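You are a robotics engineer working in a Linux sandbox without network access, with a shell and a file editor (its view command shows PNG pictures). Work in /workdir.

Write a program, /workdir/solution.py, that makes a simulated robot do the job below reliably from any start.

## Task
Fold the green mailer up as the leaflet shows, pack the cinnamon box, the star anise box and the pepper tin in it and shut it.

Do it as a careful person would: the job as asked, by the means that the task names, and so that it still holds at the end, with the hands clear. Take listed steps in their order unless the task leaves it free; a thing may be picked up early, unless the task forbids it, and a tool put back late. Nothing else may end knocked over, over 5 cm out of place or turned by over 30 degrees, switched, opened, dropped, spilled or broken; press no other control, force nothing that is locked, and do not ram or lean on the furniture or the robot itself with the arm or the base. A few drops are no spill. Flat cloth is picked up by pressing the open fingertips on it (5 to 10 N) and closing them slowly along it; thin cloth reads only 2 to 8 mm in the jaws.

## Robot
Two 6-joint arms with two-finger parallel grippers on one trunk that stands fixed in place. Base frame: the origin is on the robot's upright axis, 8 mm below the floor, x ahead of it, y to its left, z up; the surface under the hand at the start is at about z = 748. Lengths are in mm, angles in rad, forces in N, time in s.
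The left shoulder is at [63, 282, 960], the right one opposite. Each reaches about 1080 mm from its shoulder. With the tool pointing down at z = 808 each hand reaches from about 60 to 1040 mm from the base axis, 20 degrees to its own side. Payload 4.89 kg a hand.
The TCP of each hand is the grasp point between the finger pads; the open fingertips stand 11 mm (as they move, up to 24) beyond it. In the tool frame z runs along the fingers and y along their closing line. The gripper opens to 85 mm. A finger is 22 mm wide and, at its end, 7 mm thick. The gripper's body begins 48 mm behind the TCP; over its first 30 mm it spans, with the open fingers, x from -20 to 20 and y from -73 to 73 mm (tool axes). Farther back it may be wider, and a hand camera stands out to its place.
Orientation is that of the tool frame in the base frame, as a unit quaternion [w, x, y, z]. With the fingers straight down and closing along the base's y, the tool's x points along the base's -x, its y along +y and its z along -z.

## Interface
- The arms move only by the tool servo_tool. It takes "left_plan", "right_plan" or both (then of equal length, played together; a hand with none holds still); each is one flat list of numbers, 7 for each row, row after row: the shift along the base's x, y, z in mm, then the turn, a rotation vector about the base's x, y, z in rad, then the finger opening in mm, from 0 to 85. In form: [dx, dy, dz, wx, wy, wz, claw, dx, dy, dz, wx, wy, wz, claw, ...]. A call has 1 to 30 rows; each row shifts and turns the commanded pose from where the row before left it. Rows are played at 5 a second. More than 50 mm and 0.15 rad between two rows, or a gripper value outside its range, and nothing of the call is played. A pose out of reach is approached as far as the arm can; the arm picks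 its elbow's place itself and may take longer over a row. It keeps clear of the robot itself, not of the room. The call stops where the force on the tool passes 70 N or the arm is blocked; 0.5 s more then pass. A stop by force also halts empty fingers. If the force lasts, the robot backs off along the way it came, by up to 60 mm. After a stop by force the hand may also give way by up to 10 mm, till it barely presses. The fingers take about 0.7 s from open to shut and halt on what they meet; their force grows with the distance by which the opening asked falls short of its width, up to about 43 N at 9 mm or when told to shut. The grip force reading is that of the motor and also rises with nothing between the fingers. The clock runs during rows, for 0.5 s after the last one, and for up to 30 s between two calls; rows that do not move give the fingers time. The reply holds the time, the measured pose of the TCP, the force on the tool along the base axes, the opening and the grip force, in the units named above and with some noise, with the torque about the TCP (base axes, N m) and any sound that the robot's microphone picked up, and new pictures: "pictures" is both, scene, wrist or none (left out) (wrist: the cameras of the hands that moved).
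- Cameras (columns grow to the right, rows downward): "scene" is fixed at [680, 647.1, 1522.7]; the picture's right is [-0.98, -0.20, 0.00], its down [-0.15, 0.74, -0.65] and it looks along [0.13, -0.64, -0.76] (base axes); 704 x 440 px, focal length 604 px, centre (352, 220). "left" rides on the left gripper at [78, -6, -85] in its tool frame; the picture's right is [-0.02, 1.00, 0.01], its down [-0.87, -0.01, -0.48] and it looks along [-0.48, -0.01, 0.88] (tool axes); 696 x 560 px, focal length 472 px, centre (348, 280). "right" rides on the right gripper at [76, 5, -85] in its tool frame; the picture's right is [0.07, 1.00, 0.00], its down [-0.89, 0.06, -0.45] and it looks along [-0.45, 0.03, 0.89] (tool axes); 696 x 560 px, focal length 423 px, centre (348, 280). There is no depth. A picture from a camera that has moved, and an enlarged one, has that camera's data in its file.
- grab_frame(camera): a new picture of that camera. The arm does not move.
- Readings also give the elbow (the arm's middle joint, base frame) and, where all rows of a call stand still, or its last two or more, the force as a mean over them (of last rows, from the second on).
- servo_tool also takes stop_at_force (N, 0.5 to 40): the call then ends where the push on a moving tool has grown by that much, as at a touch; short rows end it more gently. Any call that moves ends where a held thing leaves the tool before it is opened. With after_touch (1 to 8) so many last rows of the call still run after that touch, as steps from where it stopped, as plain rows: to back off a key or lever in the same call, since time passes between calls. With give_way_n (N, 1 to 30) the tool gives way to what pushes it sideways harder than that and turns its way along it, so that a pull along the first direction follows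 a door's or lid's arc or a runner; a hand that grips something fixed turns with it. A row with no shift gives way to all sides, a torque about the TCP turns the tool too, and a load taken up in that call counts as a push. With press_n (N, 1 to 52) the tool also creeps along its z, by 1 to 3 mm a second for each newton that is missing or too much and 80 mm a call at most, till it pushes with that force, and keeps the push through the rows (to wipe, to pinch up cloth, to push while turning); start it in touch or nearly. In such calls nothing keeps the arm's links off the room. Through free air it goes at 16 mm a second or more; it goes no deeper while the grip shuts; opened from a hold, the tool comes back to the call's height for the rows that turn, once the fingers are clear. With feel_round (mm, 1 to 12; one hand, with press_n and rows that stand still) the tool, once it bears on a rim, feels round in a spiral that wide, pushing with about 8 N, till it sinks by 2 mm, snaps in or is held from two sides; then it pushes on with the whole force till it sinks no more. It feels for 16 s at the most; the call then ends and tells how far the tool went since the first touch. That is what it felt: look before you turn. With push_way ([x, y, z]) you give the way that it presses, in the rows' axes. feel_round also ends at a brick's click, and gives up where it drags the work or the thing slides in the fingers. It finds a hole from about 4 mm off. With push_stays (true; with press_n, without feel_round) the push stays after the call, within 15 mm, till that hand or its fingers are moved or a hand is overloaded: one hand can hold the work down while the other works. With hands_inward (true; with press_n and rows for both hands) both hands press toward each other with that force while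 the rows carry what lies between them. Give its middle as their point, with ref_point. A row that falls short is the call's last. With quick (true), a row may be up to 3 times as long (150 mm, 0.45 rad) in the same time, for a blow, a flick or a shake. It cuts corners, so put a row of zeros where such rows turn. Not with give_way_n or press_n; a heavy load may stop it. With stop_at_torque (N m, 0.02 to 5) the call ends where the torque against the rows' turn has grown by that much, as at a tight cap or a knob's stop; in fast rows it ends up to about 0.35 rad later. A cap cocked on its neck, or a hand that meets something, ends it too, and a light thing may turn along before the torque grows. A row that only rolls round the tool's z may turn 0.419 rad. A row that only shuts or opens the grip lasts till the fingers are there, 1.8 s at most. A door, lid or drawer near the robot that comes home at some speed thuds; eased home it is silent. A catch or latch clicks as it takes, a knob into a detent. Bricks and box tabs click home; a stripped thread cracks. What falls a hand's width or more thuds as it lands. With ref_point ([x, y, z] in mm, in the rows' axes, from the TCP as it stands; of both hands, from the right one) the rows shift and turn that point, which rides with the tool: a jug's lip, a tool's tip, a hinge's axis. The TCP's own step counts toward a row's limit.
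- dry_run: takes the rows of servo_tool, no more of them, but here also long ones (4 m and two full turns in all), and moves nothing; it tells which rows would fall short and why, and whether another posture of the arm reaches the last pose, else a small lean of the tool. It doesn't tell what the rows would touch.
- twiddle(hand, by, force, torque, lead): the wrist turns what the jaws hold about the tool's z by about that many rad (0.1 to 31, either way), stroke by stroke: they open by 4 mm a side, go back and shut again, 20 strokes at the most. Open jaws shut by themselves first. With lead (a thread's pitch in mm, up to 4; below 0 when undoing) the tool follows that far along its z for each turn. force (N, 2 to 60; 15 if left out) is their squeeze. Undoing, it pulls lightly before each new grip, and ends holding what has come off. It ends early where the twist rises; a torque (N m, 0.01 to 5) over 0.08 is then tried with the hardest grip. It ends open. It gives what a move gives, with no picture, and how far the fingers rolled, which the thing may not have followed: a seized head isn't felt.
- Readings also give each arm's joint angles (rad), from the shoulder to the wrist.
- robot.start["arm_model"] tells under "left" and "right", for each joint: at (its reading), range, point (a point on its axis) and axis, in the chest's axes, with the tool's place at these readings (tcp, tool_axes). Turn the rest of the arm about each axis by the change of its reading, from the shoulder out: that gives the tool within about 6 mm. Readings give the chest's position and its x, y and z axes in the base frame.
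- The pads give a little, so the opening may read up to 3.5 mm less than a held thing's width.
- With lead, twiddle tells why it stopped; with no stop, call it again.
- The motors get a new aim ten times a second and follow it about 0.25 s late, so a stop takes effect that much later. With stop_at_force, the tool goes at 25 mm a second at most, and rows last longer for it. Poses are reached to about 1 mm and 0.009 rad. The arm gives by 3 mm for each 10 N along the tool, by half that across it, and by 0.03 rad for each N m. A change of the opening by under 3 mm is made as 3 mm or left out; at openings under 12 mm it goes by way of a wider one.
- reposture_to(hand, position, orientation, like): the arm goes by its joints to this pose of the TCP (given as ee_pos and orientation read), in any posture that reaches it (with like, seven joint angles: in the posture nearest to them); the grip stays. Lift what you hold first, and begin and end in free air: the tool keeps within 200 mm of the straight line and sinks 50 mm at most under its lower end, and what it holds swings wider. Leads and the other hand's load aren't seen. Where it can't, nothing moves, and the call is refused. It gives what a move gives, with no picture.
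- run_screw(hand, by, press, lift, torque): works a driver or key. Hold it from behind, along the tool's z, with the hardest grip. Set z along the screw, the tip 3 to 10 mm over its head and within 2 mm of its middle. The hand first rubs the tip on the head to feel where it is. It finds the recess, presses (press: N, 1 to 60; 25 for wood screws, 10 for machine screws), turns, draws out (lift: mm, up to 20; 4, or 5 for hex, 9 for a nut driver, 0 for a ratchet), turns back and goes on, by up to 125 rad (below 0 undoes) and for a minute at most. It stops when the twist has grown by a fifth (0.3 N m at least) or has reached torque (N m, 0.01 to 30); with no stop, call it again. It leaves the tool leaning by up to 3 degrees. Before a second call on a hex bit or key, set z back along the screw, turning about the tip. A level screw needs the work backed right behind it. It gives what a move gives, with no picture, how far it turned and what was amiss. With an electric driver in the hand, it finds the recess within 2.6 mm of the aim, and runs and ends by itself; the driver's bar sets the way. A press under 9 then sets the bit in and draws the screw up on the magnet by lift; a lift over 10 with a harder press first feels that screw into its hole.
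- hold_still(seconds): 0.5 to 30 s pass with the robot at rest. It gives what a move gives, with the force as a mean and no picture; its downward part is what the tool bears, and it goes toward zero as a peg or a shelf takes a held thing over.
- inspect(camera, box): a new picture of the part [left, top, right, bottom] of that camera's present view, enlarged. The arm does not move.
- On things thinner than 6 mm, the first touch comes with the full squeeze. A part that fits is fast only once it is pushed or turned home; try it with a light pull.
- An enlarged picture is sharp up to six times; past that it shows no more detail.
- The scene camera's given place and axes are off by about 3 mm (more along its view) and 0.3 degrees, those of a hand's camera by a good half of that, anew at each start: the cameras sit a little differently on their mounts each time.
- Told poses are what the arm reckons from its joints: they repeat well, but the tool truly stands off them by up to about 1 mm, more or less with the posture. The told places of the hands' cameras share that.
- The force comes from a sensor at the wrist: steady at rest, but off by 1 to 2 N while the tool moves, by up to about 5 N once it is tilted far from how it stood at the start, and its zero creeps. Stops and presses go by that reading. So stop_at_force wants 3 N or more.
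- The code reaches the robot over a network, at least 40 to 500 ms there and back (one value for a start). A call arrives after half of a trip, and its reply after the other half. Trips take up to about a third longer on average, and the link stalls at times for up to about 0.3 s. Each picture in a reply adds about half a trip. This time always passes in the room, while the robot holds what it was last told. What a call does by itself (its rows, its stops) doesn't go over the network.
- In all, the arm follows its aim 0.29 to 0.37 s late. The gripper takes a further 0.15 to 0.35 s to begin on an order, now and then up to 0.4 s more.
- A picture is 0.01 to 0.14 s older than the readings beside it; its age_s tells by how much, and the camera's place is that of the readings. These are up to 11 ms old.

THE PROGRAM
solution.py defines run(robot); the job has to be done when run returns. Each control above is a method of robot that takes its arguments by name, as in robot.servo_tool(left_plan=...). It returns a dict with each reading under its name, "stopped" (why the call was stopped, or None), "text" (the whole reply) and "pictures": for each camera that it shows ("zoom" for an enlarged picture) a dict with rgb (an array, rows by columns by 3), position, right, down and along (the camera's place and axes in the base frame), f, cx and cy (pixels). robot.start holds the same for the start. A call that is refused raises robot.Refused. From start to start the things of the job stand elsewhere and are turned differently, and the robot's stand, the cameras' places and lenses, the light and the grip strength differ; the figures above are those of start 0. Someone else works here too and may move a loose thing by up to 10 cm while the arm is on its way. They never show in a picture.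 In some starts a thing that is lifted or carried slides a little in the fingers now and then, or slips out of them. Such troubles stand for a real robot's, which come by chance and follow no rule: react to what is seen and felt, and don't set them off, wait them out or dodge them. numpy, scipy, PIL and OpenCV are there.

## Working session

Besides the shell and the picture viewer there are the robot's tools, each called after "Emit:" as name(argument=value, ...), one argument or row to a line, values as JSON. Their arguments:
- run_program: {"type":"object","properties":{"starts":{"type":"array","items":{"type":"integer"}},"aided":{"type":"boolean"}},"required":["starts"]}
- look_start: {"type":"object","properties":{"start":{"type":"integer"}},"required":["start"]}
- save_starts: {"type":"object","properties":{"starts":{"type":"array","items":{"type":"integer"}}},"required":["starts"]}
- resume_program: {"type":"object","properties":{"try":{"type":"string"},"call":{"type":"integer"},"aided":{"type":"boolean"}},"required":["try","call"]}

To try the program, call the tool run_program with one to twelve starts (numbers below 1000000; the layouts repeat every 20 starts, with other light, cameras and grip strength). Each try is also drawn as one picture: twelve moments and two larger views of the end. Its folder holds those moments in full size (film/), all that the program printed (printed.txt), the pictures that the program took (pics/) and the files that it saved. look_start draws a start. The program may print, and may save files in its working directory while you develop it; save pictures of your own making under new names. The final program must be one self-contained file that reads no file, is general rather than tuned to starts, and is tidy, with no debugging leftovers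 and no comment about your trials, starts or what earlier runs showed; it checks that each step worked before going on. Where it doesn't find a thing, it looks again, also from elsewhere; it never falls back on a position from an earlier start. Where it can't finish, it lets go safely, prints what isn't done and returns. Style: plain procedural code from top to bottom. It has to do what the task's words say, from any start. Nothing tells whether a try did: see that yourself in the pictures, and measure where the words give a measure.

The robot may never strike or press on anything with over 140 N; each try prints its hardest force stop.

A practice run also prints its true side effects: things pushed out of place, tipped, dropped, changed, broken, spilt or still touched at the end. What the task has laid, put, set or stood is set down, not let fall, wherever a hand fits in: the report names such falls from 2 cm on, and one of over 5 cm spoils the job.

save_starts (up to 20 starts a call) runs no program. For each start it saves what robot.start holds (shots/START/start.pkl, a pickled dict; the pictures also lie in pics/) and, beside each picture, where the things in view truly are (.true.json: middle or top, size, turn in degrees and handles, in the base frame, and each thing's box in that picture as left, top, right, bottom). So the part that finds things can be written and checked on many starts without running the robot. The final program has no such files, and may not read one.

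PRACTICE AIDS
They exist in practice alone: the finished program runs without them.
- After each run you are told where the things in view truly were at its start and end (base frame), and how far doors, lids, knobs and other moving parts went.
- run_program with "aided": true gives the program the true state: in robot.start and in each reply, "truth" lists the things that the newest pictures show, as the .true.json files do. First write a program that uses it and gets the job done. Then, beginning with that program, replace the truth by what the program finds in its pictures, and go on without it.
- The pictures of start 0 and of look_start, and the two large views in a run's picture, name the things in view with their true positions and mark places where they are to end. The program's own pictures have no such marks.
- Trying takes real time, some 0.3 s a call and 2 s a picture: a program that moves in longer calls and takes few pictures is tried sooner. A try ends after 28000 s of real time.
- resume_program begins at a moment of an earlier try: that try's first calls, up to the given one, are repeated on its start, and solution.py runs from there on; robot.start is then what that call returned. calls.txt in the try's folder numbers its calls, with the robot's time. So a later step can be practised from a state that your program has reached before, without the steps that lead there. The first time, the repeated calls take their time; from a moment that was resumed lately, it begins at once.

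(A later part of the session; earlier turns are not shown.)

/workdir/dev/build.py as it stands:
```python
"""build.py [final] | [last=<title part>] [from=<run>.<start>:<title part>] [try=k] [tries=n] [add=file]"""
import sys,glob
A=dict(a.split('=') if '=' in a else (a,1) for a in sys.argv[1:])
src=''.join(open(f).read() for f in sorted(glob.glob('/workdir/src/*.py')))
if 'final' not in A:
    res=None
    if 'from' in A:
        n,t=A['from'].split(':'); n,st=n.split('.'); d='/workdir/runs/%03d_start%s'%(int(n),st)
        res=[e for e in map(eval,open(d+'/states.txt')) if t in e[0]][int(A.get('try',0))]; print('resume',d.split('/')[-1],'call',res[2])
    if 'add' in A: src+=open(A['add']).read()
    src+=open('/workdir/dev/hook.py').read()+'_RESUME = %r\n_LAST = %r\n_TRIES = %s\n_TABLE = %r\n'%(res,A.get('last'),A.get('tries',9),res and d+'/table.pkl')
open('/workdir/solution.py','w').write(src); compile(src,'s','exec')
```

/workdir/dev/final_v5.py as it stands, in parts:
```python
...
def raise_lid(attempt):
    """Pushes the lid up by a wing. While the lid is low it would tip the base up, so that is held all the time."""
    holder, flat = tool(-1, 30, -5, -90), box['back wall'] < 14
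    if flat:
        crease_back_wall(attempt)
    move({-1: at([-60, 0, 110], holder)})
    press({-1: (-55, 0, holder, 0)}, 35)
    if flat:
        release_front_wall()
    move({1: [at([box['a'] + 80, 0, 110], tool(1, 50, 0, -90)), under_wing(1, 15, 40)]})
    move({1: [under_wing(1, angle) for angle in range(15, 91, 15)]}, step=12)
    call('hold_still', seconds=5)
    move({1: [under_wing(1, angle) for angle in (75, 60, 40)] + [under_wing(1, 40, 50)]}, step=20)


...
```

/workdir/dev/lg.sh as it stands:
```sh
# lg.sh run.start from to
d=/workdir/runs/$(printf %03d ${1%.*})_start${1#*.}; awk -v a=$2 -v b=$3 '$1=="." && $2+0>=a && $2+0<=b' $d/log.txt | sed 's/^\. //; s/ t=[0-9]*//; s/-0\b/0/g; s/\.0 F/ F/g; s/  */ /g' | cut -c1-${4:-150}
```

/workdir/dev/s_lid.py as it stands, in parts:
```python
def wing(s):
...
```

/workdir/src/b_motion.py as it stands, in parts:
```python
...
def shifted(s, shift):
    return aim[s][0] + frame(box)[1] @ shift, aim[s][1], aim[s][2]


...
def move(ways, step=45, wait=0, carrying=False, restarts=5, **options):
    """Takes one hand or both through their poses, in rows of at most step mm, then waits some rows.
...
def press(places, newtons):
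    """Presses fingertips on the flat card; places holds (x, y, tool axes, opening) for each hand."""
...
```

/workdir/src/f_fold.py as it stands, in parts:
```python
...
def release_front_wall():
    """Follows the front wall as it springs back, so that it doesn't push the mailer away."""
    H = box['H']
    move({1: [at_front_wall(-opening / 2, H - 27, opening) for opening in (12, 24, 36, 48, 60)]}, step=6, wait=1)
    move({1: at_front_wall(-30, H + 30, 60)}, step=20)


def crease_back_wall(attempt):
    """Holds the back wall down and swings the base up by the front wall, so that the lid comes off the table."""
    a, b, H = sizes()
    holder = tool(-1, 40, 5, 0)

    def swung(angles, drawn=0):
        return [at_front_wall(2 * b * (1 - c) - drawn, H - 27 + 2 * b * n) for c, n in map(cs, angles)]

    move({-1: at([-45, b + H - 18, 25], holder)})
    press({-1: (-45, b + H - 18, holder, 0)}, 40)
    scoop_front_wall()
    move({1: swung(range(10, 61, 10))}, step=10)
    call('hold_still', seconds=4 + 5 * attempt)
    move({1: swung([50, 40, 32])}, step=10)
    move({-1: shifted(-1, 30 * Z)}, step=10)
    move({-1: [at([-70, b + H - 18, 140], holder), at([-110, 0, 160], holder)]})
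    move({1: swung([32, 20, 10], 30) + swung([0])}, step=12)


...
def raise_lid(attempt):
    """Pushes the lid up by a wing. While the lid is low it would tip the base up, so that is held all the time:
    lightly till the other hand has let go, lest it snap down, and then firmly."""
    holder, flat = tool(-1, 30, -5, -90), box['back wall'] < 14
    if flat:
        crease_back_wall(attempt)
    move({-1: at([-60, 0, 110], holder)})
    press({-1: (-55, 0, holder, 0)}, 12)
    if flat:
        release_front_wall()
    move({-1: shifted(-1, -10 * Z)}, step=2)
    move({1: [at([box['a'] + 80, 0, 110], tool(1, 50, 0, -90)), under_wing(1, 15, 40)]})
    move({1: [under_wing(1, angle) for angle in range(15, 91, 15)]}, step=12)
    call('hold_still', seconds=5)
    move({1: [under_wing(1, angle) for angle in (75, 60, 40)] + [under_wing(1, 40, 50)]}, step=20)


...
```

```bash
cd /workdir && python3 dev/build.py final; for n in 273 274 254 271; do echo == $n; k=$(grep 'crease_back_wall:16' runs/092_start$n/log.txt | awk '{print $2}'); sh dev/lg.sh 92.$n $k $((k+12)) 170 | grep -v 'press:2\|raise_lid:6'; done
```

```text
== 273
86 crease_back_wall:16 R[35 -50 27] w3.2 F[-1 0 1] bw=27 fw=87 box 0 0 0 tilt 3
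89 press:7 L[-55 0 7] w0 F[0 -1 4] box 1 0 0 tilt 1
90 press:7 L[-55 0 6] w0 F[0 -2 8] fw=89 box 1 0 0 tilt 1
91 press:7 L[-55 0 6] w0 F[0 -2 10] box 1 1 0 tilt 1
92 release_front_wall:3 R[36 -81 26] w60 F[-1 1 0] L[-55 1 5] w0 F[0 0 8] fw=51 box 1 2 1
93 release_front_wall:4 R[36 -81 84] w60 F[-1 0 -1] L[-55 1 5] w0 F[0 0 8] box 1 2 1
94 raise_lid:10 L[-55 1 5] w0 F[1 -4 29] box 1 2 1
95 raise_lid:11 R[136 164 16] w0 F[-2 0 -1] L[-55 1 5] w0 F[2 -5 32] box 1 2 1
96 raise_lid:12 R[96 62 117] w0 F[-2 1 -2] L[-55 1 5] w0 F[1 -3 31] bw=88 l=7 rlw=7 box 1 3 1
97 raise_lid:13 L[-55 1 5] w0 F[1 -4 31] box 1 3 1
98 raise_lid:14 R[145 149 63] w0 F[-2 0 -2] L[-55 1 5] w0 F[1 -3 31] bw=46 l=1 rlw=1 box 1 3 1
== 274
90 crease_back_wall:16 R[36 -54 34] w3.2 F[1 0 1] bw=26 fw=87 box 2 1 0 tilt 3
93 press:7 L[-55 -1 8] w0 F[0 -2 7] box 2 1 0 tilt 2
94 press:7 L[-54 -1 7] w0 F[0 -2 9] box 2 1 0 tilt 2
95 release_front_wall:3 R[36 -85 34] w60.4 F[1 1 -1] fw=50 box 1 6 3
96 release_front_wall:4 R[36 -85 91] w60.4 F[1 0 -1] l=0 box 1 6 3
97 raise_lid:10 L[-55 -1 5] w0 F[-1 -6 25] box 1 6 3
98 raise_lid:11 R[154 176 18] w0 F[4 2 -2] L[-55 -1 5] w0 F[0 -5 24] box 1 6 3
99 raise_lid:12 R[114 65 126] w0 F[4 4 -3] L[-55 -1 5] w0 F[0 -3 24] bw=91 l=6 rlw=13 box 1 7 3
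100 raise_lid:13 L[-55 -1 5] w0 F[0 -3 24] box 1 7 3
101 raise_lid:14 R[164 157 69] w0 F[4 1 -2] L[-55 0 5] w0 F[-1 -2 24] bw=46 rlw=5 box 1 7 3
102 look:2 R[164 157 85] w0 F[4 2 -3] L[-55 -2 75] w0 F[-1 0 0] l=1 box 1 7 3
== 254
97 crease_back_wall:16 R[36 -56 34] w2.8 F[0 0 2] bw=26 fw=88 box 1 -1 0 tilt 1
100 press:7 L[-55 -1 7] w0 F[1 -2 4] box 1 -2 0 tilt 1
101 press:7 L[-55 -1 6] w0 F[0 -3 8] box 1 -1 0
102 press:7 L[-55 -1 5] w0 F[0 -3 12] box 1 -1 0
103 release_front_wall:3 R[36 -85 34] w60 F[0 0 1] L[-55 0 5] w0 F[0 -2 11] fw=51 box 1 -1 0
104 release_front_wall:4 R[36 -86 91] w60 F[0 0 0] L[-55 0 5] w0 F[0 -2 11] box 1 -1 0
105 raise_lid:10 L[-55 0 5] w0 F[-1 -5 31] box 1 -1 0
106 raise_lid:11 R[155 176 17] w0 F[-1 2 2] L[-55 0 5] w0 F[0 -5 32] box 1 -1 0
107 raise_lid:12 R[115 65 124] w0 F[-2 3 2] L[-56 0 5] w0 F[-2 -4 32] bw=87 l=6 rlw=9 box 1 0 1
108 raise_lid:13 L[-56 0 5] w0 F[-2 -4 32] box 1 0 1
109 raise_lid:14 R[166 157 67] w0 F[-1 2 2] L[-56 0 5] w0 F[-2 -5 32] bw=44 l=1 rlw=1 box 1 0 1
== 271
85 crease_back_wall:16 R[36 -56 27] w2.9 F[2 -3 9] bw=26 fw=90 box 1 -2 0
88 press:7 L[-55 -1 6] w0 F[2 0 4] box 2 -2 0
89 press:7 L[-55 -1 5] w0 F[3 -1 12] box 2 -2 0
90 release_front_wall:3 R[36 -86 26] w60.3 F[-1 0 0] L[-55 -1 5] w0 F[2 -2 12] fw=52 box 2 -2 0
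91 release_front_wall:4 R[36 -86 83] w60.3 F[0 0 -1] L[-55 -1 5] w0 F[2 -1 12] box 2 -2 0
92 raise_lid:10 L[-55 -1 4] w0 F[1 -4 38] box 2 -2 0
93 raise_lid:11 R[142 170 16] w0 F[0 -1 -1] L[-55 -1 4] w0 F[2 -5 38] box 2 -2 0
94 raise_lid:12 R[102 67 117] w0 F[0 1 -2] L[-55 0 4] w0 F[-1 -4 38] bw=86 l=7 rlw=7 box 1 -1 1
95 raise_lid:13 L[-55 0 4] w0 F[-1 -4 38] box 1 -1 1
96 raise_lid:14 R[152 153 63] w0 F[0 -1 -2] L[-55 0 4] w0 F[-1 -3 38] bw=44 l=1 rlw=1 box 1 -1 1
97 look:2 R[152 152 78] w0 F[0 -1 -2] L[-55 -1 65] w0 F[2 -1 1] box 1 -1 1
```

```bash
cd /workdir && python3 - <<'EOF'
p='src/f_fold.py'; s=open(p).read()
new="""    press({-1: (-55, 0, holder, 0)}, 30)
    if flat:
        release_front_wall()
"""
old="""    press({-1: (-55, 0, holder, 0)}, 12)
    if flat:
        release_front_wall()
    move({-1: shifted(-1, -10 * Z)}, step=2)
"""
assert s.count(old)==1
s=s.replace(old,new)
new='''    """Pushes the lid up by a wing. While the lid is low it would tip the base up, so that is held all the time."""'''
old='''    """Pushes the lid up by a wing. While the lid is low it would tip the base up, so that is held all the time:
    lightly till the other hand has let go, lest it snap down, and then firmly."""'''
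assert s.count(old)==1
s=s.replace(old,new)
old="""    move({1: swung([32, 20, 10], 30) + swung([0])}, step=12)
"""
new=old+"""    move({1: shifted(1, -10 * Z)}, step=2, stop_at_force=6)
"""
assert s.count(old)==1
s=s.replace(old,new)
open(p,'w').write(s)
EOF
python3 dev/build.py "last=raise the lid" && echo ok
```

```text
ok
```

Emit:
run_program(
  starts=[273,274,271],
  aided=true,
)

```text
start 273: the program ran to its end; ended at 277 s after 118 calls; force stops 0; side effects: none; picture: runs/093_start273/film.png
truly, at the start (base frame, mm): green mailer middle [665.0, 73.0, 739.0], turned -104.0 degrees; cinnamon box middle [724.0, -356.0, 747.0], turned -151.0 degrees; green mailer inside top [669.0, 73.0, 741.0], turned -104.0 degrees; star anise box middle [573.0, 270.0, 747.0], turned 45.0 degrees; pepper tin middle [758.0, 295.0, 747.0], turned -114.0 degrees; green mailer right inner wall middle [623.0, -93.0, 739.0], turned to -0.0 degrees (shut 90.0, open 0.0); green mailer right wall top middle [630.0, -65.0, 739.0], turned to -0.0 degrees (shut 90.0, open 0.0); green mailer right front ear middle [566.0, -9.0, 739.0], turned to -0.0 degrees (shut 90.0, open 0.0); green mailer right outer wall middle [638.0, -35.0, 739.0], turned to -0.0 degrees (shut 90.0, open 0.0); green mailer right back ear middle [713.0, -46.0, 739.0], turned to 0.0 degrees (shut 90.0, open 0.0); green mailer front wall middle [591.0, 92.0, 739.0], turned to 0.0 degrees (shut 90.0, open 0.0); green mailer left inner wall middle [707.0, 240.0, 739.0], turned to -0.0 degrees (shut 90.0, open 0.0); green mailer left front ear middle [617.0, 193.0, 739.0], turned to -0.0 degrees (shut 90.0, open 0.0); green mailer left wall top middle [700.0, 212.0, 739.0], turned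 to -0.0 degrees (shut 90.0, open 0.0); green mailer right lid wing middle [790.0, -54.0, 739.0], turned to 0.0 degrees (shut 90.0, open 0.0); green mailer left outer wall middle [692.0, 182.0, 739.0], turned to -0.0 degrees (shut 90.0, open 0.0)
truly, at the end (base frame, mm): green mailer middle [656.0, 21.0, 739.0], turned -88.0 degrees; cinnamon box middle [724.0, -356.0, 747.0], turned -151.0 degrees; green mailer inside top [660.0, 21.0, 741.0], turned -88.0 degrees; star anise box middle [628.0, 341.0, 747.0], turned 0.0 degrees; pepper tin middle [807.0, 295.0, 747.0], turned -115.0 degrees; green mailer left front ear middle [587.0, 123.0, 759.0], turned to 0.0 degrees (shut 90.0, open 0.0); green mailer right front ear middle [593.0, -85.0, 759.0], turned to 0.0 degrees (shut 90.0, open 0.0); green mailer left inner wall middle [651.0, 192.0, 741.0], turned to -0.0 degrees (shut 90.0, open 0.0); green mailer left wall top middle [652.0, 163.0, 740.0], turned to 0.0 degrees (shut 90.0, open 0.0); green mailer right inner wall middle [661.0, -151.0, 740.0], turned to -0.0 degrees (shut 90.0, open 0.0); green mailer right wall top middle [661.0, -121.0, 740.0], turned to -0.0 degrees (shut 90.0, open 0.0); green mailer left outer wall middle [653.0, 133.0, 740.0], turned to 0.8 degrees (shut 90.0, open 0.0); green mailer right outer wall middle [660.0, -91.0, 740.0], turned to 0.4 degrees (shut 90.0, open 0.0); green mailer front wall middle [590.0, 19.0, 760.0], turned to 51.7 degrees (shut 90.0, open 0.0); green mailer left back ear middle [721.0, 127.0, 758.0], turned to 0.8 degrees (shut 90.0, open 0.0); green mailer left lid wing middle [774.0, 118.0, 814.0], turned to 0.6 degrees (shut 90.0, open 0.0)
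truly, parts that move: green mailer right inner wall turns from 90 (shut) to 0 (open) degrees: -0 at the start, -0 to -0 on the way, -0 at the end; green mailer right wall top turns from 90 (shut) to 0 (open) degrees: -0 at the start, -0 to -0 on the way, -0 at the end; green mailer right front ear turns from 90 (shut) to 0 (open) degrees: -0 at the start, -0 to -0 on the way, 0 at the end; green mailer right outer wall turns from 90 (shut) to 0 (open) degrees: -0 at the start, -0 to 1.1 on the way, 0.4 at the end; green mailer right back ear turns from 90 (shut) to 0 (open) degrees: 0 at the start, 0 to 0.1 on the way, 0.1 at the end; green mailer front wall turns from 90 (shut) to 0 (open) degrees: 0 at the start, 0 to 89.7 on the way, 51.7 at the end; green mailer left inner wall turns from 90 (shut) to 0 (open) degrees: -0 at the start, -0 to -0 on the way, -0 at the end; green mailer left front ear turns from 90 (shut) to 0 (open) degrees: -0 at the start, -0 to -0 on the way, 0 at the end

start 274: the program ran to its end; ended at 266 s after 153 calls; force stops 0; side effects: none; picture: runs/093_start274/film.png
truly, at the start (base frame, mm): green mailer middle [662.0, 26.0, 732.0], turned -88.0 degrees; cinnamon box middle [748.0, -293.0, 740.0], turned 147.0 degrees; green mailer inside top [667.0, 27.0, 733.0], turned -88.0 degrees; star anise box middle [857.0, 236.0, 739.0], turned -5.0 degrees; pepper tin middle [625.0, 286.0, 739.0], turned 14.0 degrees; green mailer right inner wall middle [668.0, -168.0, 732.0], turned to -0.0 degrees (shut 90.0, open 0.0); green mailer right wall top middle [667.0, -134.0, 732.0], turned to -0.0 degrees (shut 90.0, open 0.0); green mailer right outer wall middle [666.0, -100.0, 732.0], turned to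 -0.0 degrees (shut 90.0, open 0.0); green mailer right back ear middle [749.0, -87.0, 732.0], turned to 0.0 degrees (shut 90.0, open 0.0); green mailer right front ear middle [582.0, -92.0, 732.0], turned to -0.0 degrees (shut 90.0, open 0.0); green mailer right lid wing middle [834.0, -75.0, 732.0], turned to 0.0 degrees (shut 90.0, open 0.0); green mailer left inner wall middle [656.0, 220.0, 732.0], turned to -0.0 degrees (shut 90.0, open 0.0); green mailer back wall middle [747.0, 29.0, 732.0], turned to -0.0 degrees (shut 90.0, open 0.0); green mailer left wall top middle [657.0, 187.0, 732.0], turned to -0.0 degrees (shut 90.0, open 0.0); green mailer front wall middle [578.0, 24.0, 732.0], turned to 0.0 degrees (shut 90.0, open 0.0); green mailer left outer wall middle [658.0, 153.0, 732.0], turned to -0.0 degrees (shut 90.0, open 0.0)
truly, at the end (base frame, mm): green mailer middle [662.0, 27.0, 732.0], turned -88.0 degrees; cinnamon box middle [838.0, -284.0, 740.0], turned 180.0 degrees; green mailer inside top [667.0, 27.0, 733.0], turned -88.0 degrees; star anise box middle [857.0, 236.0, 739.0], turned -5.0 degrees; pepper tin middle [705.0, 381.0, 751.0], turned 5.0 degrees; green mailer left front ear middle [576.0, 140.0, 732.0], turned to 0.0 degrees (shut 90.0, open 0.0); green mailer right front ear middle [582.0, -91.0, 732.0], turned to 0.0 degrees (shut 90.0, open 0.0); green mailer left wall top middle [658.0, 187.0, 732.0], turned to -0.0 degrees (shut 90.0, open 0.0); green mailer left inner wall middle [657.0, 221.0, 732.0], turned to -0.0 degrees (shut 90.0, open 0.0); green mailer left outer wall middle [659.0, 153.0, 732.0], turned to 0.0 degrees (shut 90.0, open 0.0); green mailer right wall top middle [667.0, -134.0, 732.0], turned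 to -0.0 degrees (shut 90.0, open 0.0); green mailer right inner wall middle [668.0, -167.0, 732.0], turned to -0.0 degrees (shut 90.0, open 0.0); green mailer right outer wall middle [666.0, -100.0, 732.0], turned to 0.0 degrees (shut 90.0, open 0.0); green mailer front wall middle [578.0, 24.0, 732.0], turned to 0.0 degrees (shut 90.0, open 0.0); green mailer left back ear middle [743.0, 145.0, 732.0], turned to 0.0 degrees (shut 90.0, open 0.0); green mailer right back ear middle [749.0, -86.0, 732.0], turned to 0.0 degrees (shut 90.0, open 0.0)
truly, parts that move: green mailer right inner wall turns from 90 (shut) to 0 (open) degrees: -0 at the start, -0 to -0 on the way, -0 at the end; green mailer right wall top turns from 90 (shut) to 0 (open) degrees: -0 at the start, -0 to -0 on the way, -0 at the end; green mailer right outer wall turns from 90 (shut) to 0 (open) degrees: -0 at the start, -0 to -0 on the way, 0 at the end; green mailer right back ear turns from 90 (shut) to 0 (open) degrees: 0 at the start, 0 to 0 on the way, 0 at the end; green mailer right front ear turns from 90 (shut) to 0 (open) degrees: -0 at the start, -0 to -0 on the way, 0 at the end; green mailer right lid wing turns from 90 (shut) to 0 (open) degrees: 0 at the start, 0 to 0 on the way, 0 at the end; green mailer left inner wall turns from 90 (shut) to 0 (open) degrees: -0 at the start, -0 to -0 on the way, -0 at the end; green mailer back wall turns from 90 (shut) to 0 (open) degrees: -0 at the start, -0 to -0 on the way, -0 at the end
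Trouble in trying to find the mailer and the spices: the pepper tin was not found
Trouble in trying to find the mailer and the spices: the pepper tin was not found
Trouble in trying to find the mailer and the spices: the pepper tin was not found
Stopped, since the tries to find the mailer and the spices failed. Not done: find the mailer and the spices, lift the front wall, raise the lid

start 271: the program ran to its end; ended at 231 s after 101 calls; force stops 0; side effects: none; picture: runs/093_start271/film.png
truly, at the start (base frame, mm): green mailer middle [440.0, -52.0, 732.0], turned -59.0 degrees; cinnamon box middle [357.0, 254.0, 739.0], turned -132.0 degrees; green mailer inside top [444.0, -49.0, 734.0], turned -59.0 degrees; star anise box middle [428.0, 377.0, 739.0], turned 49.0 degrees; pepper tin middle [329.0, -224.0, 739.0], turned -160.0 degrees; green mailer right inner wall middle [532.0, -203.0, 732.0], turned to -0.0 degrees (shut 90.0, open 0.0); green mailer right wall top middle [517.0, -178.0, 732.0], turned to -0.0 degrees (shut 90.0, open 0.0); green mailer right outer wall middle [501.0, -153.0, 732.0], turned to -0.0 degrees (shut 90.0, open 0.0); green mailer right back ear middle [566.0, -105.0, 732.0], turned to 0.0 degrees (shut 90.0, open 0.0); green mailer right front ear middle [429.0, -188.0, 732.0], turned to -0.0 degrees (shut 90.0, open 0.0); green mailer right lid wing middle [630.0, -53.0, 732.0], turned to 0.0 degrees (shut 90.0, open 0.0); green mailer back wall middle [510.0, -9.0, 732.0], turned to -0.0 degrees (shut 90.0, open 0.0); green mailer front wall middle [370.0, -94.0, 732.0], turned to 0.0 degrees (shut 90.0, open 0.0); green mailer lid middle [578.0, 32.0, 732.0], turned to -0.0 degrees (shut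 90.0, open 0.0); mailer leaflet middle [822.0, 28.0, 863.0], turned -95.0 degrees; green mailer tuck flap middle [644.0, 71.0, 732.0], turned to -0.0 degrees (shut 90.0, open 0.0)
truly, at the end (base frame, mm): green mailer middle [434.0, -20.0, 732.0], turned -89.0 degrees; cinnamon box middle [510.0, 300.0, 739.0], turned 0.0 degrees; green mailer inside top [439.0, -20.0, 734.0], turned -89.0 degrees; star anise box middle [428.0, 377.0, 739.0], turned 49.0 degrees; pepper tin middle [471.0, -354.0, 739.0], turned -160.0 degrees; green mailer right front ear middle [366.0, -133.0, 752.0], turned to 0.0 degrees (shut 90.0, open 0.0); green mailer left front ear middle [361.0, 90.0, 752.0], turned to 0.0 degrees (shut 90.0, open 0.0); green mailer left lid wing middle [561.0, 82.0, 809.0], turned to 0.4 degrees (shut 90.0, open 0.0); green mailer left inner wall middle [430.0, 157.0, 733.0], turned to -0.0 degrees (shut 90.0, open 0.0); green mailer left wall top middle [431.0, 128.0, 733.0], turned to -0.0 degrees (shut 90.0, open 0.0); green mailer right inner wall middle [438.0, -197.0, 733.0], turned to -0.0 degrees (shut 90.0, open 0.0); green mailer right wall top middle [438.0, -168.0, 732.0], turned to -0.0 degrees (shut 90.0, open 0.0); green mailer right lid wing middle [566.0, -116.0, 809.0], turned to 1.5 degrees (shut 90.0, open 0.0); green mailer left outer wall middle [431.0, 98.0, 732.0], turned to 0.7 degrees (shut 90.0, open 0.0); green mailer right outer wall middle [437.0, -138.0, 732.0], turned to 0.3 degrees (shut 90.0, open 0.0); green mailer left back ear middle [504.0, 93.0, 750.0], turned to 0.7 degrees (shut 90.0, open 0.0)
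truly, parts that move: green mailer right inner wall turns from 90 (shut) to 0 (open) degrees: -0 at the start, -0 to -0 on the way, -0 at the end; green mailer right wall top turns from 90 (shut) to 0 (open) degrees: -0 at the start, -0 to -0 on the way, -0 at the end; green mailer right outer wall turns from 90 (shut) to 0 (open) degrees: -0 at the start, -0 to 1.3 on the way, 0.3 at the end; green mailer right back ear turns from 90 (shut) to 0 (open) degrees: 0 at the start, 0 to 0.1 on the way, 0.1 at the end; green mailer right front ear turns from 90 (shut) to 0 (open) degrees: -0 at the start, -0 to -0 on the way, 0 at the end; green mailer right lid wing turns from 90 (shut) to 0 (open) degrees: 0 at the start, 0 to 6.6 on the way, 1.5 at the end; green mailer back wall turns from 90 (shut) to 0 (open) degrees: -0 at the start, -0 to 87.4 on the way, 45.1 at the end; green mailer front wall turns from 90 (shut) to 0 (open) degrees: 0 at the start, 0 to 89.4 on the way, 51.5 at the end
```

```bash
cd /workdir && python3 dev/build.py final; for n in 273 271; do echo == $n; k=$(grep 'crease_back_wall:16' runs/093_start$n/log.txt | awk '{print $2}'); sh dev/lg.sh 93.$n $k $((k+11)) 170 | grep -v 'press:2\|raise_lid:5'; done; grep -v '^\. ' runs/093_start274/log.txt | cut -c1-200 | head -20; grep 'held\|left the' runs/093_start274/log.txt | cut -c1-160; cat src/e_spices.py
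```

```text
== 273
102 crease_back_wall:16 R[35 -48 25] w3.2 F[-1 -1 1] bw=27 fw=86 box 0 1 0 tilt 3
103 crease_back_wall:17 R[35 -48 19] w2.8 F[-1 0 1] fw=89 box 0 2 0
106 press:7 L[-54 0 5] w0 F[-1 -1 8] box 0 2 -1
107 press:7 L[-54 0 5] w0 F[-1 -6 25] box 0 2 -1
108 press:7 L[-54 0 5] w0 F[-1 -7 28] box 0 2 -1
109 release_front_wall:3 R[34 -81 26] w60.4 F[-1 1 0] L[-54 0 5] w0 F[0 -6 28] fw=52 box 0 2 -1
110 release_front_wall:4 R[34 -81 83] w60.4 F[-1 0 -1] L[-54 0 5] w0 F[0 -6 27] l=0 box 0 2 -1
111 raise_lid:9 R[135 165 16] w0 F[-2 -1 -1] L[-54 0 5] w0 F[0 -6 28] box 0 2 -1
112 raise_lid:10 R[96 62 116] w0 F[-2 1 -3] L[-55 1 5] w0 F[-2 -4 27] bw=88 l=7 rlw=7 box -1 4 1
113 raise_lid:11 L[-55 1 5] w0 F[-2 -4 27] box -1 4 1
== 271
86 crease_back_wall:16 R[37 -55 26] w2.9 F[-1 0 1] bw=27 fw=89 box 1 -1 0
87 crease_back_wall:17 R[37 -55 26] w2.9 F[-1 0 1] box 1 0 0
90 press:7 L[-55 0 5] w0 F[2 -2 10] box 1 0 0
91 press:7 L[-55 0 4] w0 F[1 -4 29] box 1 0 0
92 release_front_wall:3 R[35 -86 26] w60.3 F[0 0 0] L[-56 -1 5] w0 F[-1 -6 29] fw=52 box 1 -3 -1
93 release_front_wall:4 R[34 -85 83] w60.3 F[0 0 -1] L[-56 -1 5] w0 F[-1 -6 29] box 1 -2 -1
94 raise_lid:9 R[142 169 15] w0 F[0 -1 -1] L[-56 -1 5] w0 F[-1 -6 29] box 1 -2 -1
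95 raise_lid:10 R[101 67 116] w0 F[0 1 -2] L[-57 0 4] w0 F[-4 -3 29] bw=87 l=7 rlw=7 box -1 1 1
96 raise_lid:11 L[-57 0 4] w0 F[-3 -3 29] box 0 1 1
97 raise_lid:12 R[151 153 63] w0 F[0 0 -2] L[-57 0 4] w0 F[-4 -3 29] bw=45 l=1 rlw=2 box 0 1 1
  ! 39 put_aside stopped in row 7 (left hand): the held thing left the tool; the commanded pose is now the measured one
  EXC RuntimeError('the pepper tin was not found') prepare:1319 put_aside:840 locate:737
prepare @0  | site 657 20 abH [95.7 54.1 61. ] off [ 0.2  0.1 -0.6 -1.1]
  EXC RuntimeError('the pepper tin was not found') prepare:1315
prepare AGAIN @65  | site 657 20 abH [95.6 54.2 61. ] off [ 0.1  0.2 -0.6 -1.4]
  EXC RuntimeError('the pepper tin was not found') prepare:1315
prepare AGAIN AGAIN @109  | site 657 20 abH [95.7 54.2 61.1] off [ 0.2  0.2 -0.5 -1.2]
end t=265
. held 24 cinn 748 -292 740 > 748 -292 775 rel -0 -1 23 tilt 0
. held 25 cinn 748 -292 775 > 837 -285 755 rel 0 -0 23 tilt 0
. held 26 cinn 837 -285 755 > 838 -284 740 rel -1 0 22 tilt 0
. held 37 pepp 625 284 739 > 625 284 775 rel -1 0 22 tilt 0
. held 38 pepp 625 284 775 > 705 381 751 rel -9 11 26 tilt 81
  ! 39 put_aside stopped in row 7 (left hand): the held thing left the tool; the commanded pose is now the measured one
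# ---------------------------------------------------------------- handling the spices

def hand_for(place):
    return 1 if place[1] < box['y'] else -1


def go_over(s, pose):
    """Takes an empty hand to a pose by a way that lies above the open lid."""
    top = box['z'] + 2 * box['H'] + 2 * box['b'] + 45
    move({s: [(np.maximum(p[0], [-np.inf, -np.inf, top]), p[1], p[2]) for p in (aim[s], pose)] + [pose]}, wait=2)


def stand_by(s):
    """Takes a hand out of the other's way."""
    pose = viewing(s, np.array([np.clip(box['x'], 480, 650), box['y'] - s * 320, box['z']]), 420, back=10)
    if np.linalg.norm(pose[0] - aim[s][0]) > 30:
        go_over(s, pose)


def place_of(name):
    return frame(spices[name])[0]


def inside(name):
    return all(abs(from_base(place_of(name), box)[:2]) < [box['a'], box['b']])


def look_for(name, place, distance):
    s = hand_for(place)
    stand_by(-s)
    go_over(s, viewing(s, place, distance))
    return find_spice(name, snapshots([s]))


def seek(name):
    """Looks for a spice where it was last, then all over the table; tells whether it was found."""
    places = [place_of(name)] if name in spices else []
    places += [[np.clip(box['x'] + x, 400, 800), y, box['z']] for y in (-380, -150, 380, 150) for x in (0, 200)]
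    return any(look_for(name, np.clip(place, [330, -450, 0], [860, 450, np.inf]), 430) for place in places)


def locate(name):
    """Takes a close look at a spice, wherever it has got to; gives the side of the hand above it.
    One that went into the mailer and is seen nowhere else may lie askew there."""
    for _ in range(4):
        place = place_of(name)
        by_the_lid = abs(from_base(place, box)[0]) < box['a'] + 120
        if look_for(name, place, 350 if by_the_lid else 280):
            if np.linalg.norm(place_of(name) - place) < 40:
                return hand_for(place)
        elif not seek(name):
            break
    if not inside(name):
        raise RuntimeError(f'the {name} was not found')
    return hand_for(place_of(name))


def packing_grip(name):
    """Where, in a spice's frame, the fingertips go, and how the tool leans to keep clear of the lid."""
    if name == CINNAMON:
        return np.array([15 - spices[name]['length'] / 2, 0, 8]), rot(Z, -90) @ tool(1, 0, -5, -90)
    return 9 * Z, rot(Z, -90) @ tool(1, 0, -22, -90)


def grip_strain(name, tips, axes):
    return strain(hand_for(place_of(name)), at(tips, axes, 60, spices[name]))


def easy_grip(name):
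    """A grip in the middle that leans no more than the arm's reach asks."""
    leans = sorted(range(-30, 31, 5), key=lambda lean: abs(lean + 5))
    return min([(9 * Z, rot(Z, -90) @ tool(1, 0, lean, -90)) for lean in leans],
               key=lambda grip: grip_strain(name, *grip))


def holding(s, name):
    opening = reading(s, 'gripper_width')
    return opening > aim[s][2] + 1.2 and abs(opening - spices[name]['width']) < 6


def pick(s, name, tips, lean):
    """Picks a spice up from the table, unless it is moved meanwhile; tells whether the hand holds it."""
    spice = spices[name]
    position, axes, width = at(tips, lean, spice['width'], spice)
    move({s: [(position + z * Z, axes, width + 26) for z in (110, 40)]}, wait=2)
    if find_spice(name, snapshots([s])) and np.linalg.norm(place_of(name) - frame(spice)[0]) > 6:
        return False
    spices[name] = spice
    if move({s: (position, axes, width + 26)}, step=5, stop_at_force=6):
        move({s: opened(s, width - 4)}, wait=4)
        if holding(s, name) and carry(s, name, shifted(s, 36 * Z), step=12):
            spice['width'] = measured(s)[2]
            return True
    move({s: opened(s, width + 26)}, wait=2)
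    return False


def carry(s, name, way, step=30):
    """Carries a spice; where it slips out, notes the place and gives False."""
    kept = move({s: way}, step=step, wait=2, carrying=True) and holding(s, name)
    if not kept:
        spices[name]['x'], spices[name]['y'], _ = measured(s)[0]
    return kept


def clearance(points):
    """How far points lie outside the way of the blank to its site and the room that folding needs."""
    a, b, H = sizes()
    x, y, _ = from_base(points, site).T
    beside = np.maximum(abs(x) - (a + 2 * H + 90), y - 125 - outward())
    swept = np.vstack([face for place in course(wrap(site['yaw'] - box['yaw'])) for face in mailer_faces(place)])
    hull = cv2.convexHull(np.float32(np.vstack([swept] + mailer_faces(box))[:, :2]))
    outside = [-cv2.pointPolygonTest(hull, (float(p[0]), float(p[1])), True) - 15 for p in points]
    return np.min([beside, abs(x) - (a + H + 90), outside], 0)


def outward():
    """How far a mailer that lies too near the robot is pushed away once its lid is up."""
    return np.clip(460 - site['x'], 0, 85)


def free_place(name):
    """The handiest bare place on the table that is out of the way."""
    here, length, width = place_of(name), spices[name]['length'], spices[name]['width']
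    places = np.array([[site['x'] + x, site['y'] - hand_for(here) * y, box['z']]
                       for x in range(-80, 281, 20) for y in range(260, 441, 15)])
    cost = np.linalg.norm(places - here, axis=1) / 20 + np.maximum(abs(places[:, 1]) - 370, 0) / 3
    corners = [(x * (length / 2 + 6), y * (width / 2 + 16), 0) for x in (1, -1) for y in (1, -1)]
    cost += 3 * np.max([np.maximum(-clearance(places + corner), 0) for corner in corners], 0)
    cost += np.maximum(45 - table_margin(places), 0) + 3 * np.maximum(abs(places[:, 0] - 655) - 195, 0)
    for other in spices.keys() - {name}:
        cost += 3 * np.maximum(105 - np.linalg.norm(places - place_of(other), axis=1), 0)
    patches = places[:, None] + [(x, y, 0) for x in range(-60, 61, 3) for y in range(-45, 46, 3)]
    foreign = np.linalg.norm(patches - here, axis=2) > length / 2 + 25
    roughness = []
    for picture in table['pictures']:
        image = cv2.GaussianBlur(np.log(picture['rgb'].astype(np.float32) + 6), (0, 0), 1)
        edges = np.float32(cv2.morphologyEx(image, cv2.MORPH_GRADIENT, np.ones((5, 5))).max(2) > 0.12)
        busy = sample(np.maximum(edges, picture['hidden']), project(picture, patches), 1.0)
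        roughness.append((busy * foreign).mean(1))
    return places[np.argmin(cost + np.minimum(600 * np.min(roughness, 0), 60))]


def put_aside(name):
    """Moves a spice to a free place if it lies in the way or cannot be gripped for packing."""
    for _ in range(8):
        spice = spices[name]
        if not grip_strain(name, *packing_grip(name)) and clearance(np.vstack(spice['faces'](spice))).min() > 0:
            return
        s = locate(name)
        x, y, _ = free_place(name)
        goal, (tips, axes) = {**spices[name], 'x': x, 'y': y, 'yaw': 0}, easy_grip(name)
        if pick(s, name, tips, axes) and carry(s, name, [at(tips + z * Z, axes, aim[s][2], goal) for z in (36, 15)]):
            move({s: shifted(s, -18 * Z)}, step=2, stop_at_force=4)
            move({s: opened(s, goal['width'] + 26)}, wait=2)
            spices[name] = goal
        locate(name)
        if np.linalg.norm(place_of(name) - frame(goal)[0]) < 10:
            return
    raise RuntimeError(f'the {name} could not be put aside')


def berth(name):
    """Where in the mailer a spice is to lie: anise and pepper at the back of the two ends, clear of
    the lid's wings, and the cinnamon between them."""
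    a, b, H = sizes()
    anise, tin, cinnamon = (spices[other]['width'] for other in (ANISE, TIN, CINNAMON))
    spare = 2 * a - anise - tin - cinnamon - 43
    right, left = a - 19.5 - 0.3 * spare - anise, 14 + 0.35 * spare + tin - a
    if name == CINNAMON:
        return np.array([(left + right) / 2, 4, 3])
    if name == TIN:
        return np.array([left - tin / 2, b - 7 - tin / 2, 3])
    return np.array([right + anise / 2, b - 7 - spices[name]['length'] / 2, 3])


def lay_in(s, name):
    """Picks a spice up and lays it in its berth. Near an end of the mailer the hand leans away from the wall."""
    a, b, H = sizes()
    tips, axes = packing_grip(name)
    if not pick(s, name, tips, axes):
        return
    end, width, opening = {ANISE: 1, TIN: -1, CINNAMON: 0}[name], spices[name]['width'], aim[s][2]
    tips, axes, tilt, half = rot(Z, 90) @ tips, rot(Z, 90) @ axes, rot(Y, -end * 22), end * width / 2 * X

    def above(x, y, z):
        return at(berth(name) - half + tilt @ (tips + half) + [end * (3.5 - x), y, z], tilt @ axes, opening)

    x, y, _ = fingertips(s)
    x = s * max(s * x, a + 170)
    way = [at(place, axes, opening) for place in ([x, max(y, 25), 45], [x, 25, 45], [s * (a + 110), -15, H + 35])]
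    way += [above(15, -20 if end else -8, H + 30), above(15, 0, H + 10)]
    if carry(s, name, way) and carry(s, name, above(0, 0, 22), step=10):
        move({s: above(0, 0, -2)}, step=2, stop_at_force=4)
        move({s: opened(s, width + 3)}, wait=2)
        move({s: opened(s, width + 9)}, wait=2)
        move({s: shifted(s, -70 * (tilt @ axes)[:, 2])}, step=8)
        spices[name]['x'], spices[name]['y'], _ = to_base(berth(name), box)
    else:
        look()


def nudge(s, name):
    """Brings a spice in the mailer nearer to its berth. A carton is pushed where a finger fits behind it.
    Else it is drawn by its top, like the tin, but with the mailer held so that it doesn't come along."""
    a, b, H = sizes()

    def finger(place, z):
        x, y = np.clip(place[:2], [24 - a, 16 - b], [a - 24, b - 28])
        axes = tool(1, -x / 4, -(y + 30) / 3.5, -90)
        return at([x, y, z + extent(axes, -Z)], axes)

    start, goal, height = from_base(place_of(name), box), berth(name), -2
    if name != TIN:
        way = np.sign(goal - start) * X if abs(goal[0] - start[0]) > 5 else Y
        rear = ((start - from_base(np.vstack(carton_faces(spices[name])), box)) @ way).max() + 12
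        if abs(start - rear * way)[0] < a - 21:
            start, goal, height = start - (rear + 3) * way, start + ((goal - start) @ way - rear) * way, 2
        else:
            look()
            hold_front_wall(-s, goal=box)
    go_over(s, finger(start * X - 10 * Y, H + 50))
    move({s: finger(start, H + 10)}, step=20, wait=2)
    move({s: finger(start, 7)}, step=4, stop_at_force=3)
    z = fingertips(s)[2] - extent(aim[s][1], -Z) + height
    move({s: [finger(start, z), finger(goal, z)]}, step=3, stop_at_force=12)
    move({s: [shifted(s, 25 * Z), finger(goal * X - 10 * Y, H + 50)]}, step=15)
    if holds:
        stand_by(s)
        let_go(-s)


def draw_away(s, distance):
    """Draws the mailer away from one side, where a spice lies too near to it for the hand."""
    look()
    hold_front_wall(-s, goal={**site, 'y': box['y'] + s * distance})
    let_go(-s)
    look()


def pack(attempt, name):
    """Gets a spice into its berth, clear of the wings and the flap, wherever it falls or is moved on the way."""
    nudges = 0
    for _ in range(10):
        s = locate(name)
        place = from_base(place_of(name), box)
        if inside(name):
            front = from_base(np.vstack(spices[name]['faces'](spices[name])), box)[:, 1].min()
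            if abs(place - berth(name))[0] < 6 and front > 12 - box['b'] or nudges == 3:
                return
            nudge(s, name)
            nudges += 1
        elif abs(place[0]) < box['a'] + 68:
            draw_away(s, box['a'] + 83 - abs(place[0]))
        elif grip_strain(name, *packing_grip(name)):
            put_aside(name)
        else:
            lay_in(s, name)
    raise RuntimeError(f'the {name} kept getting away')
```

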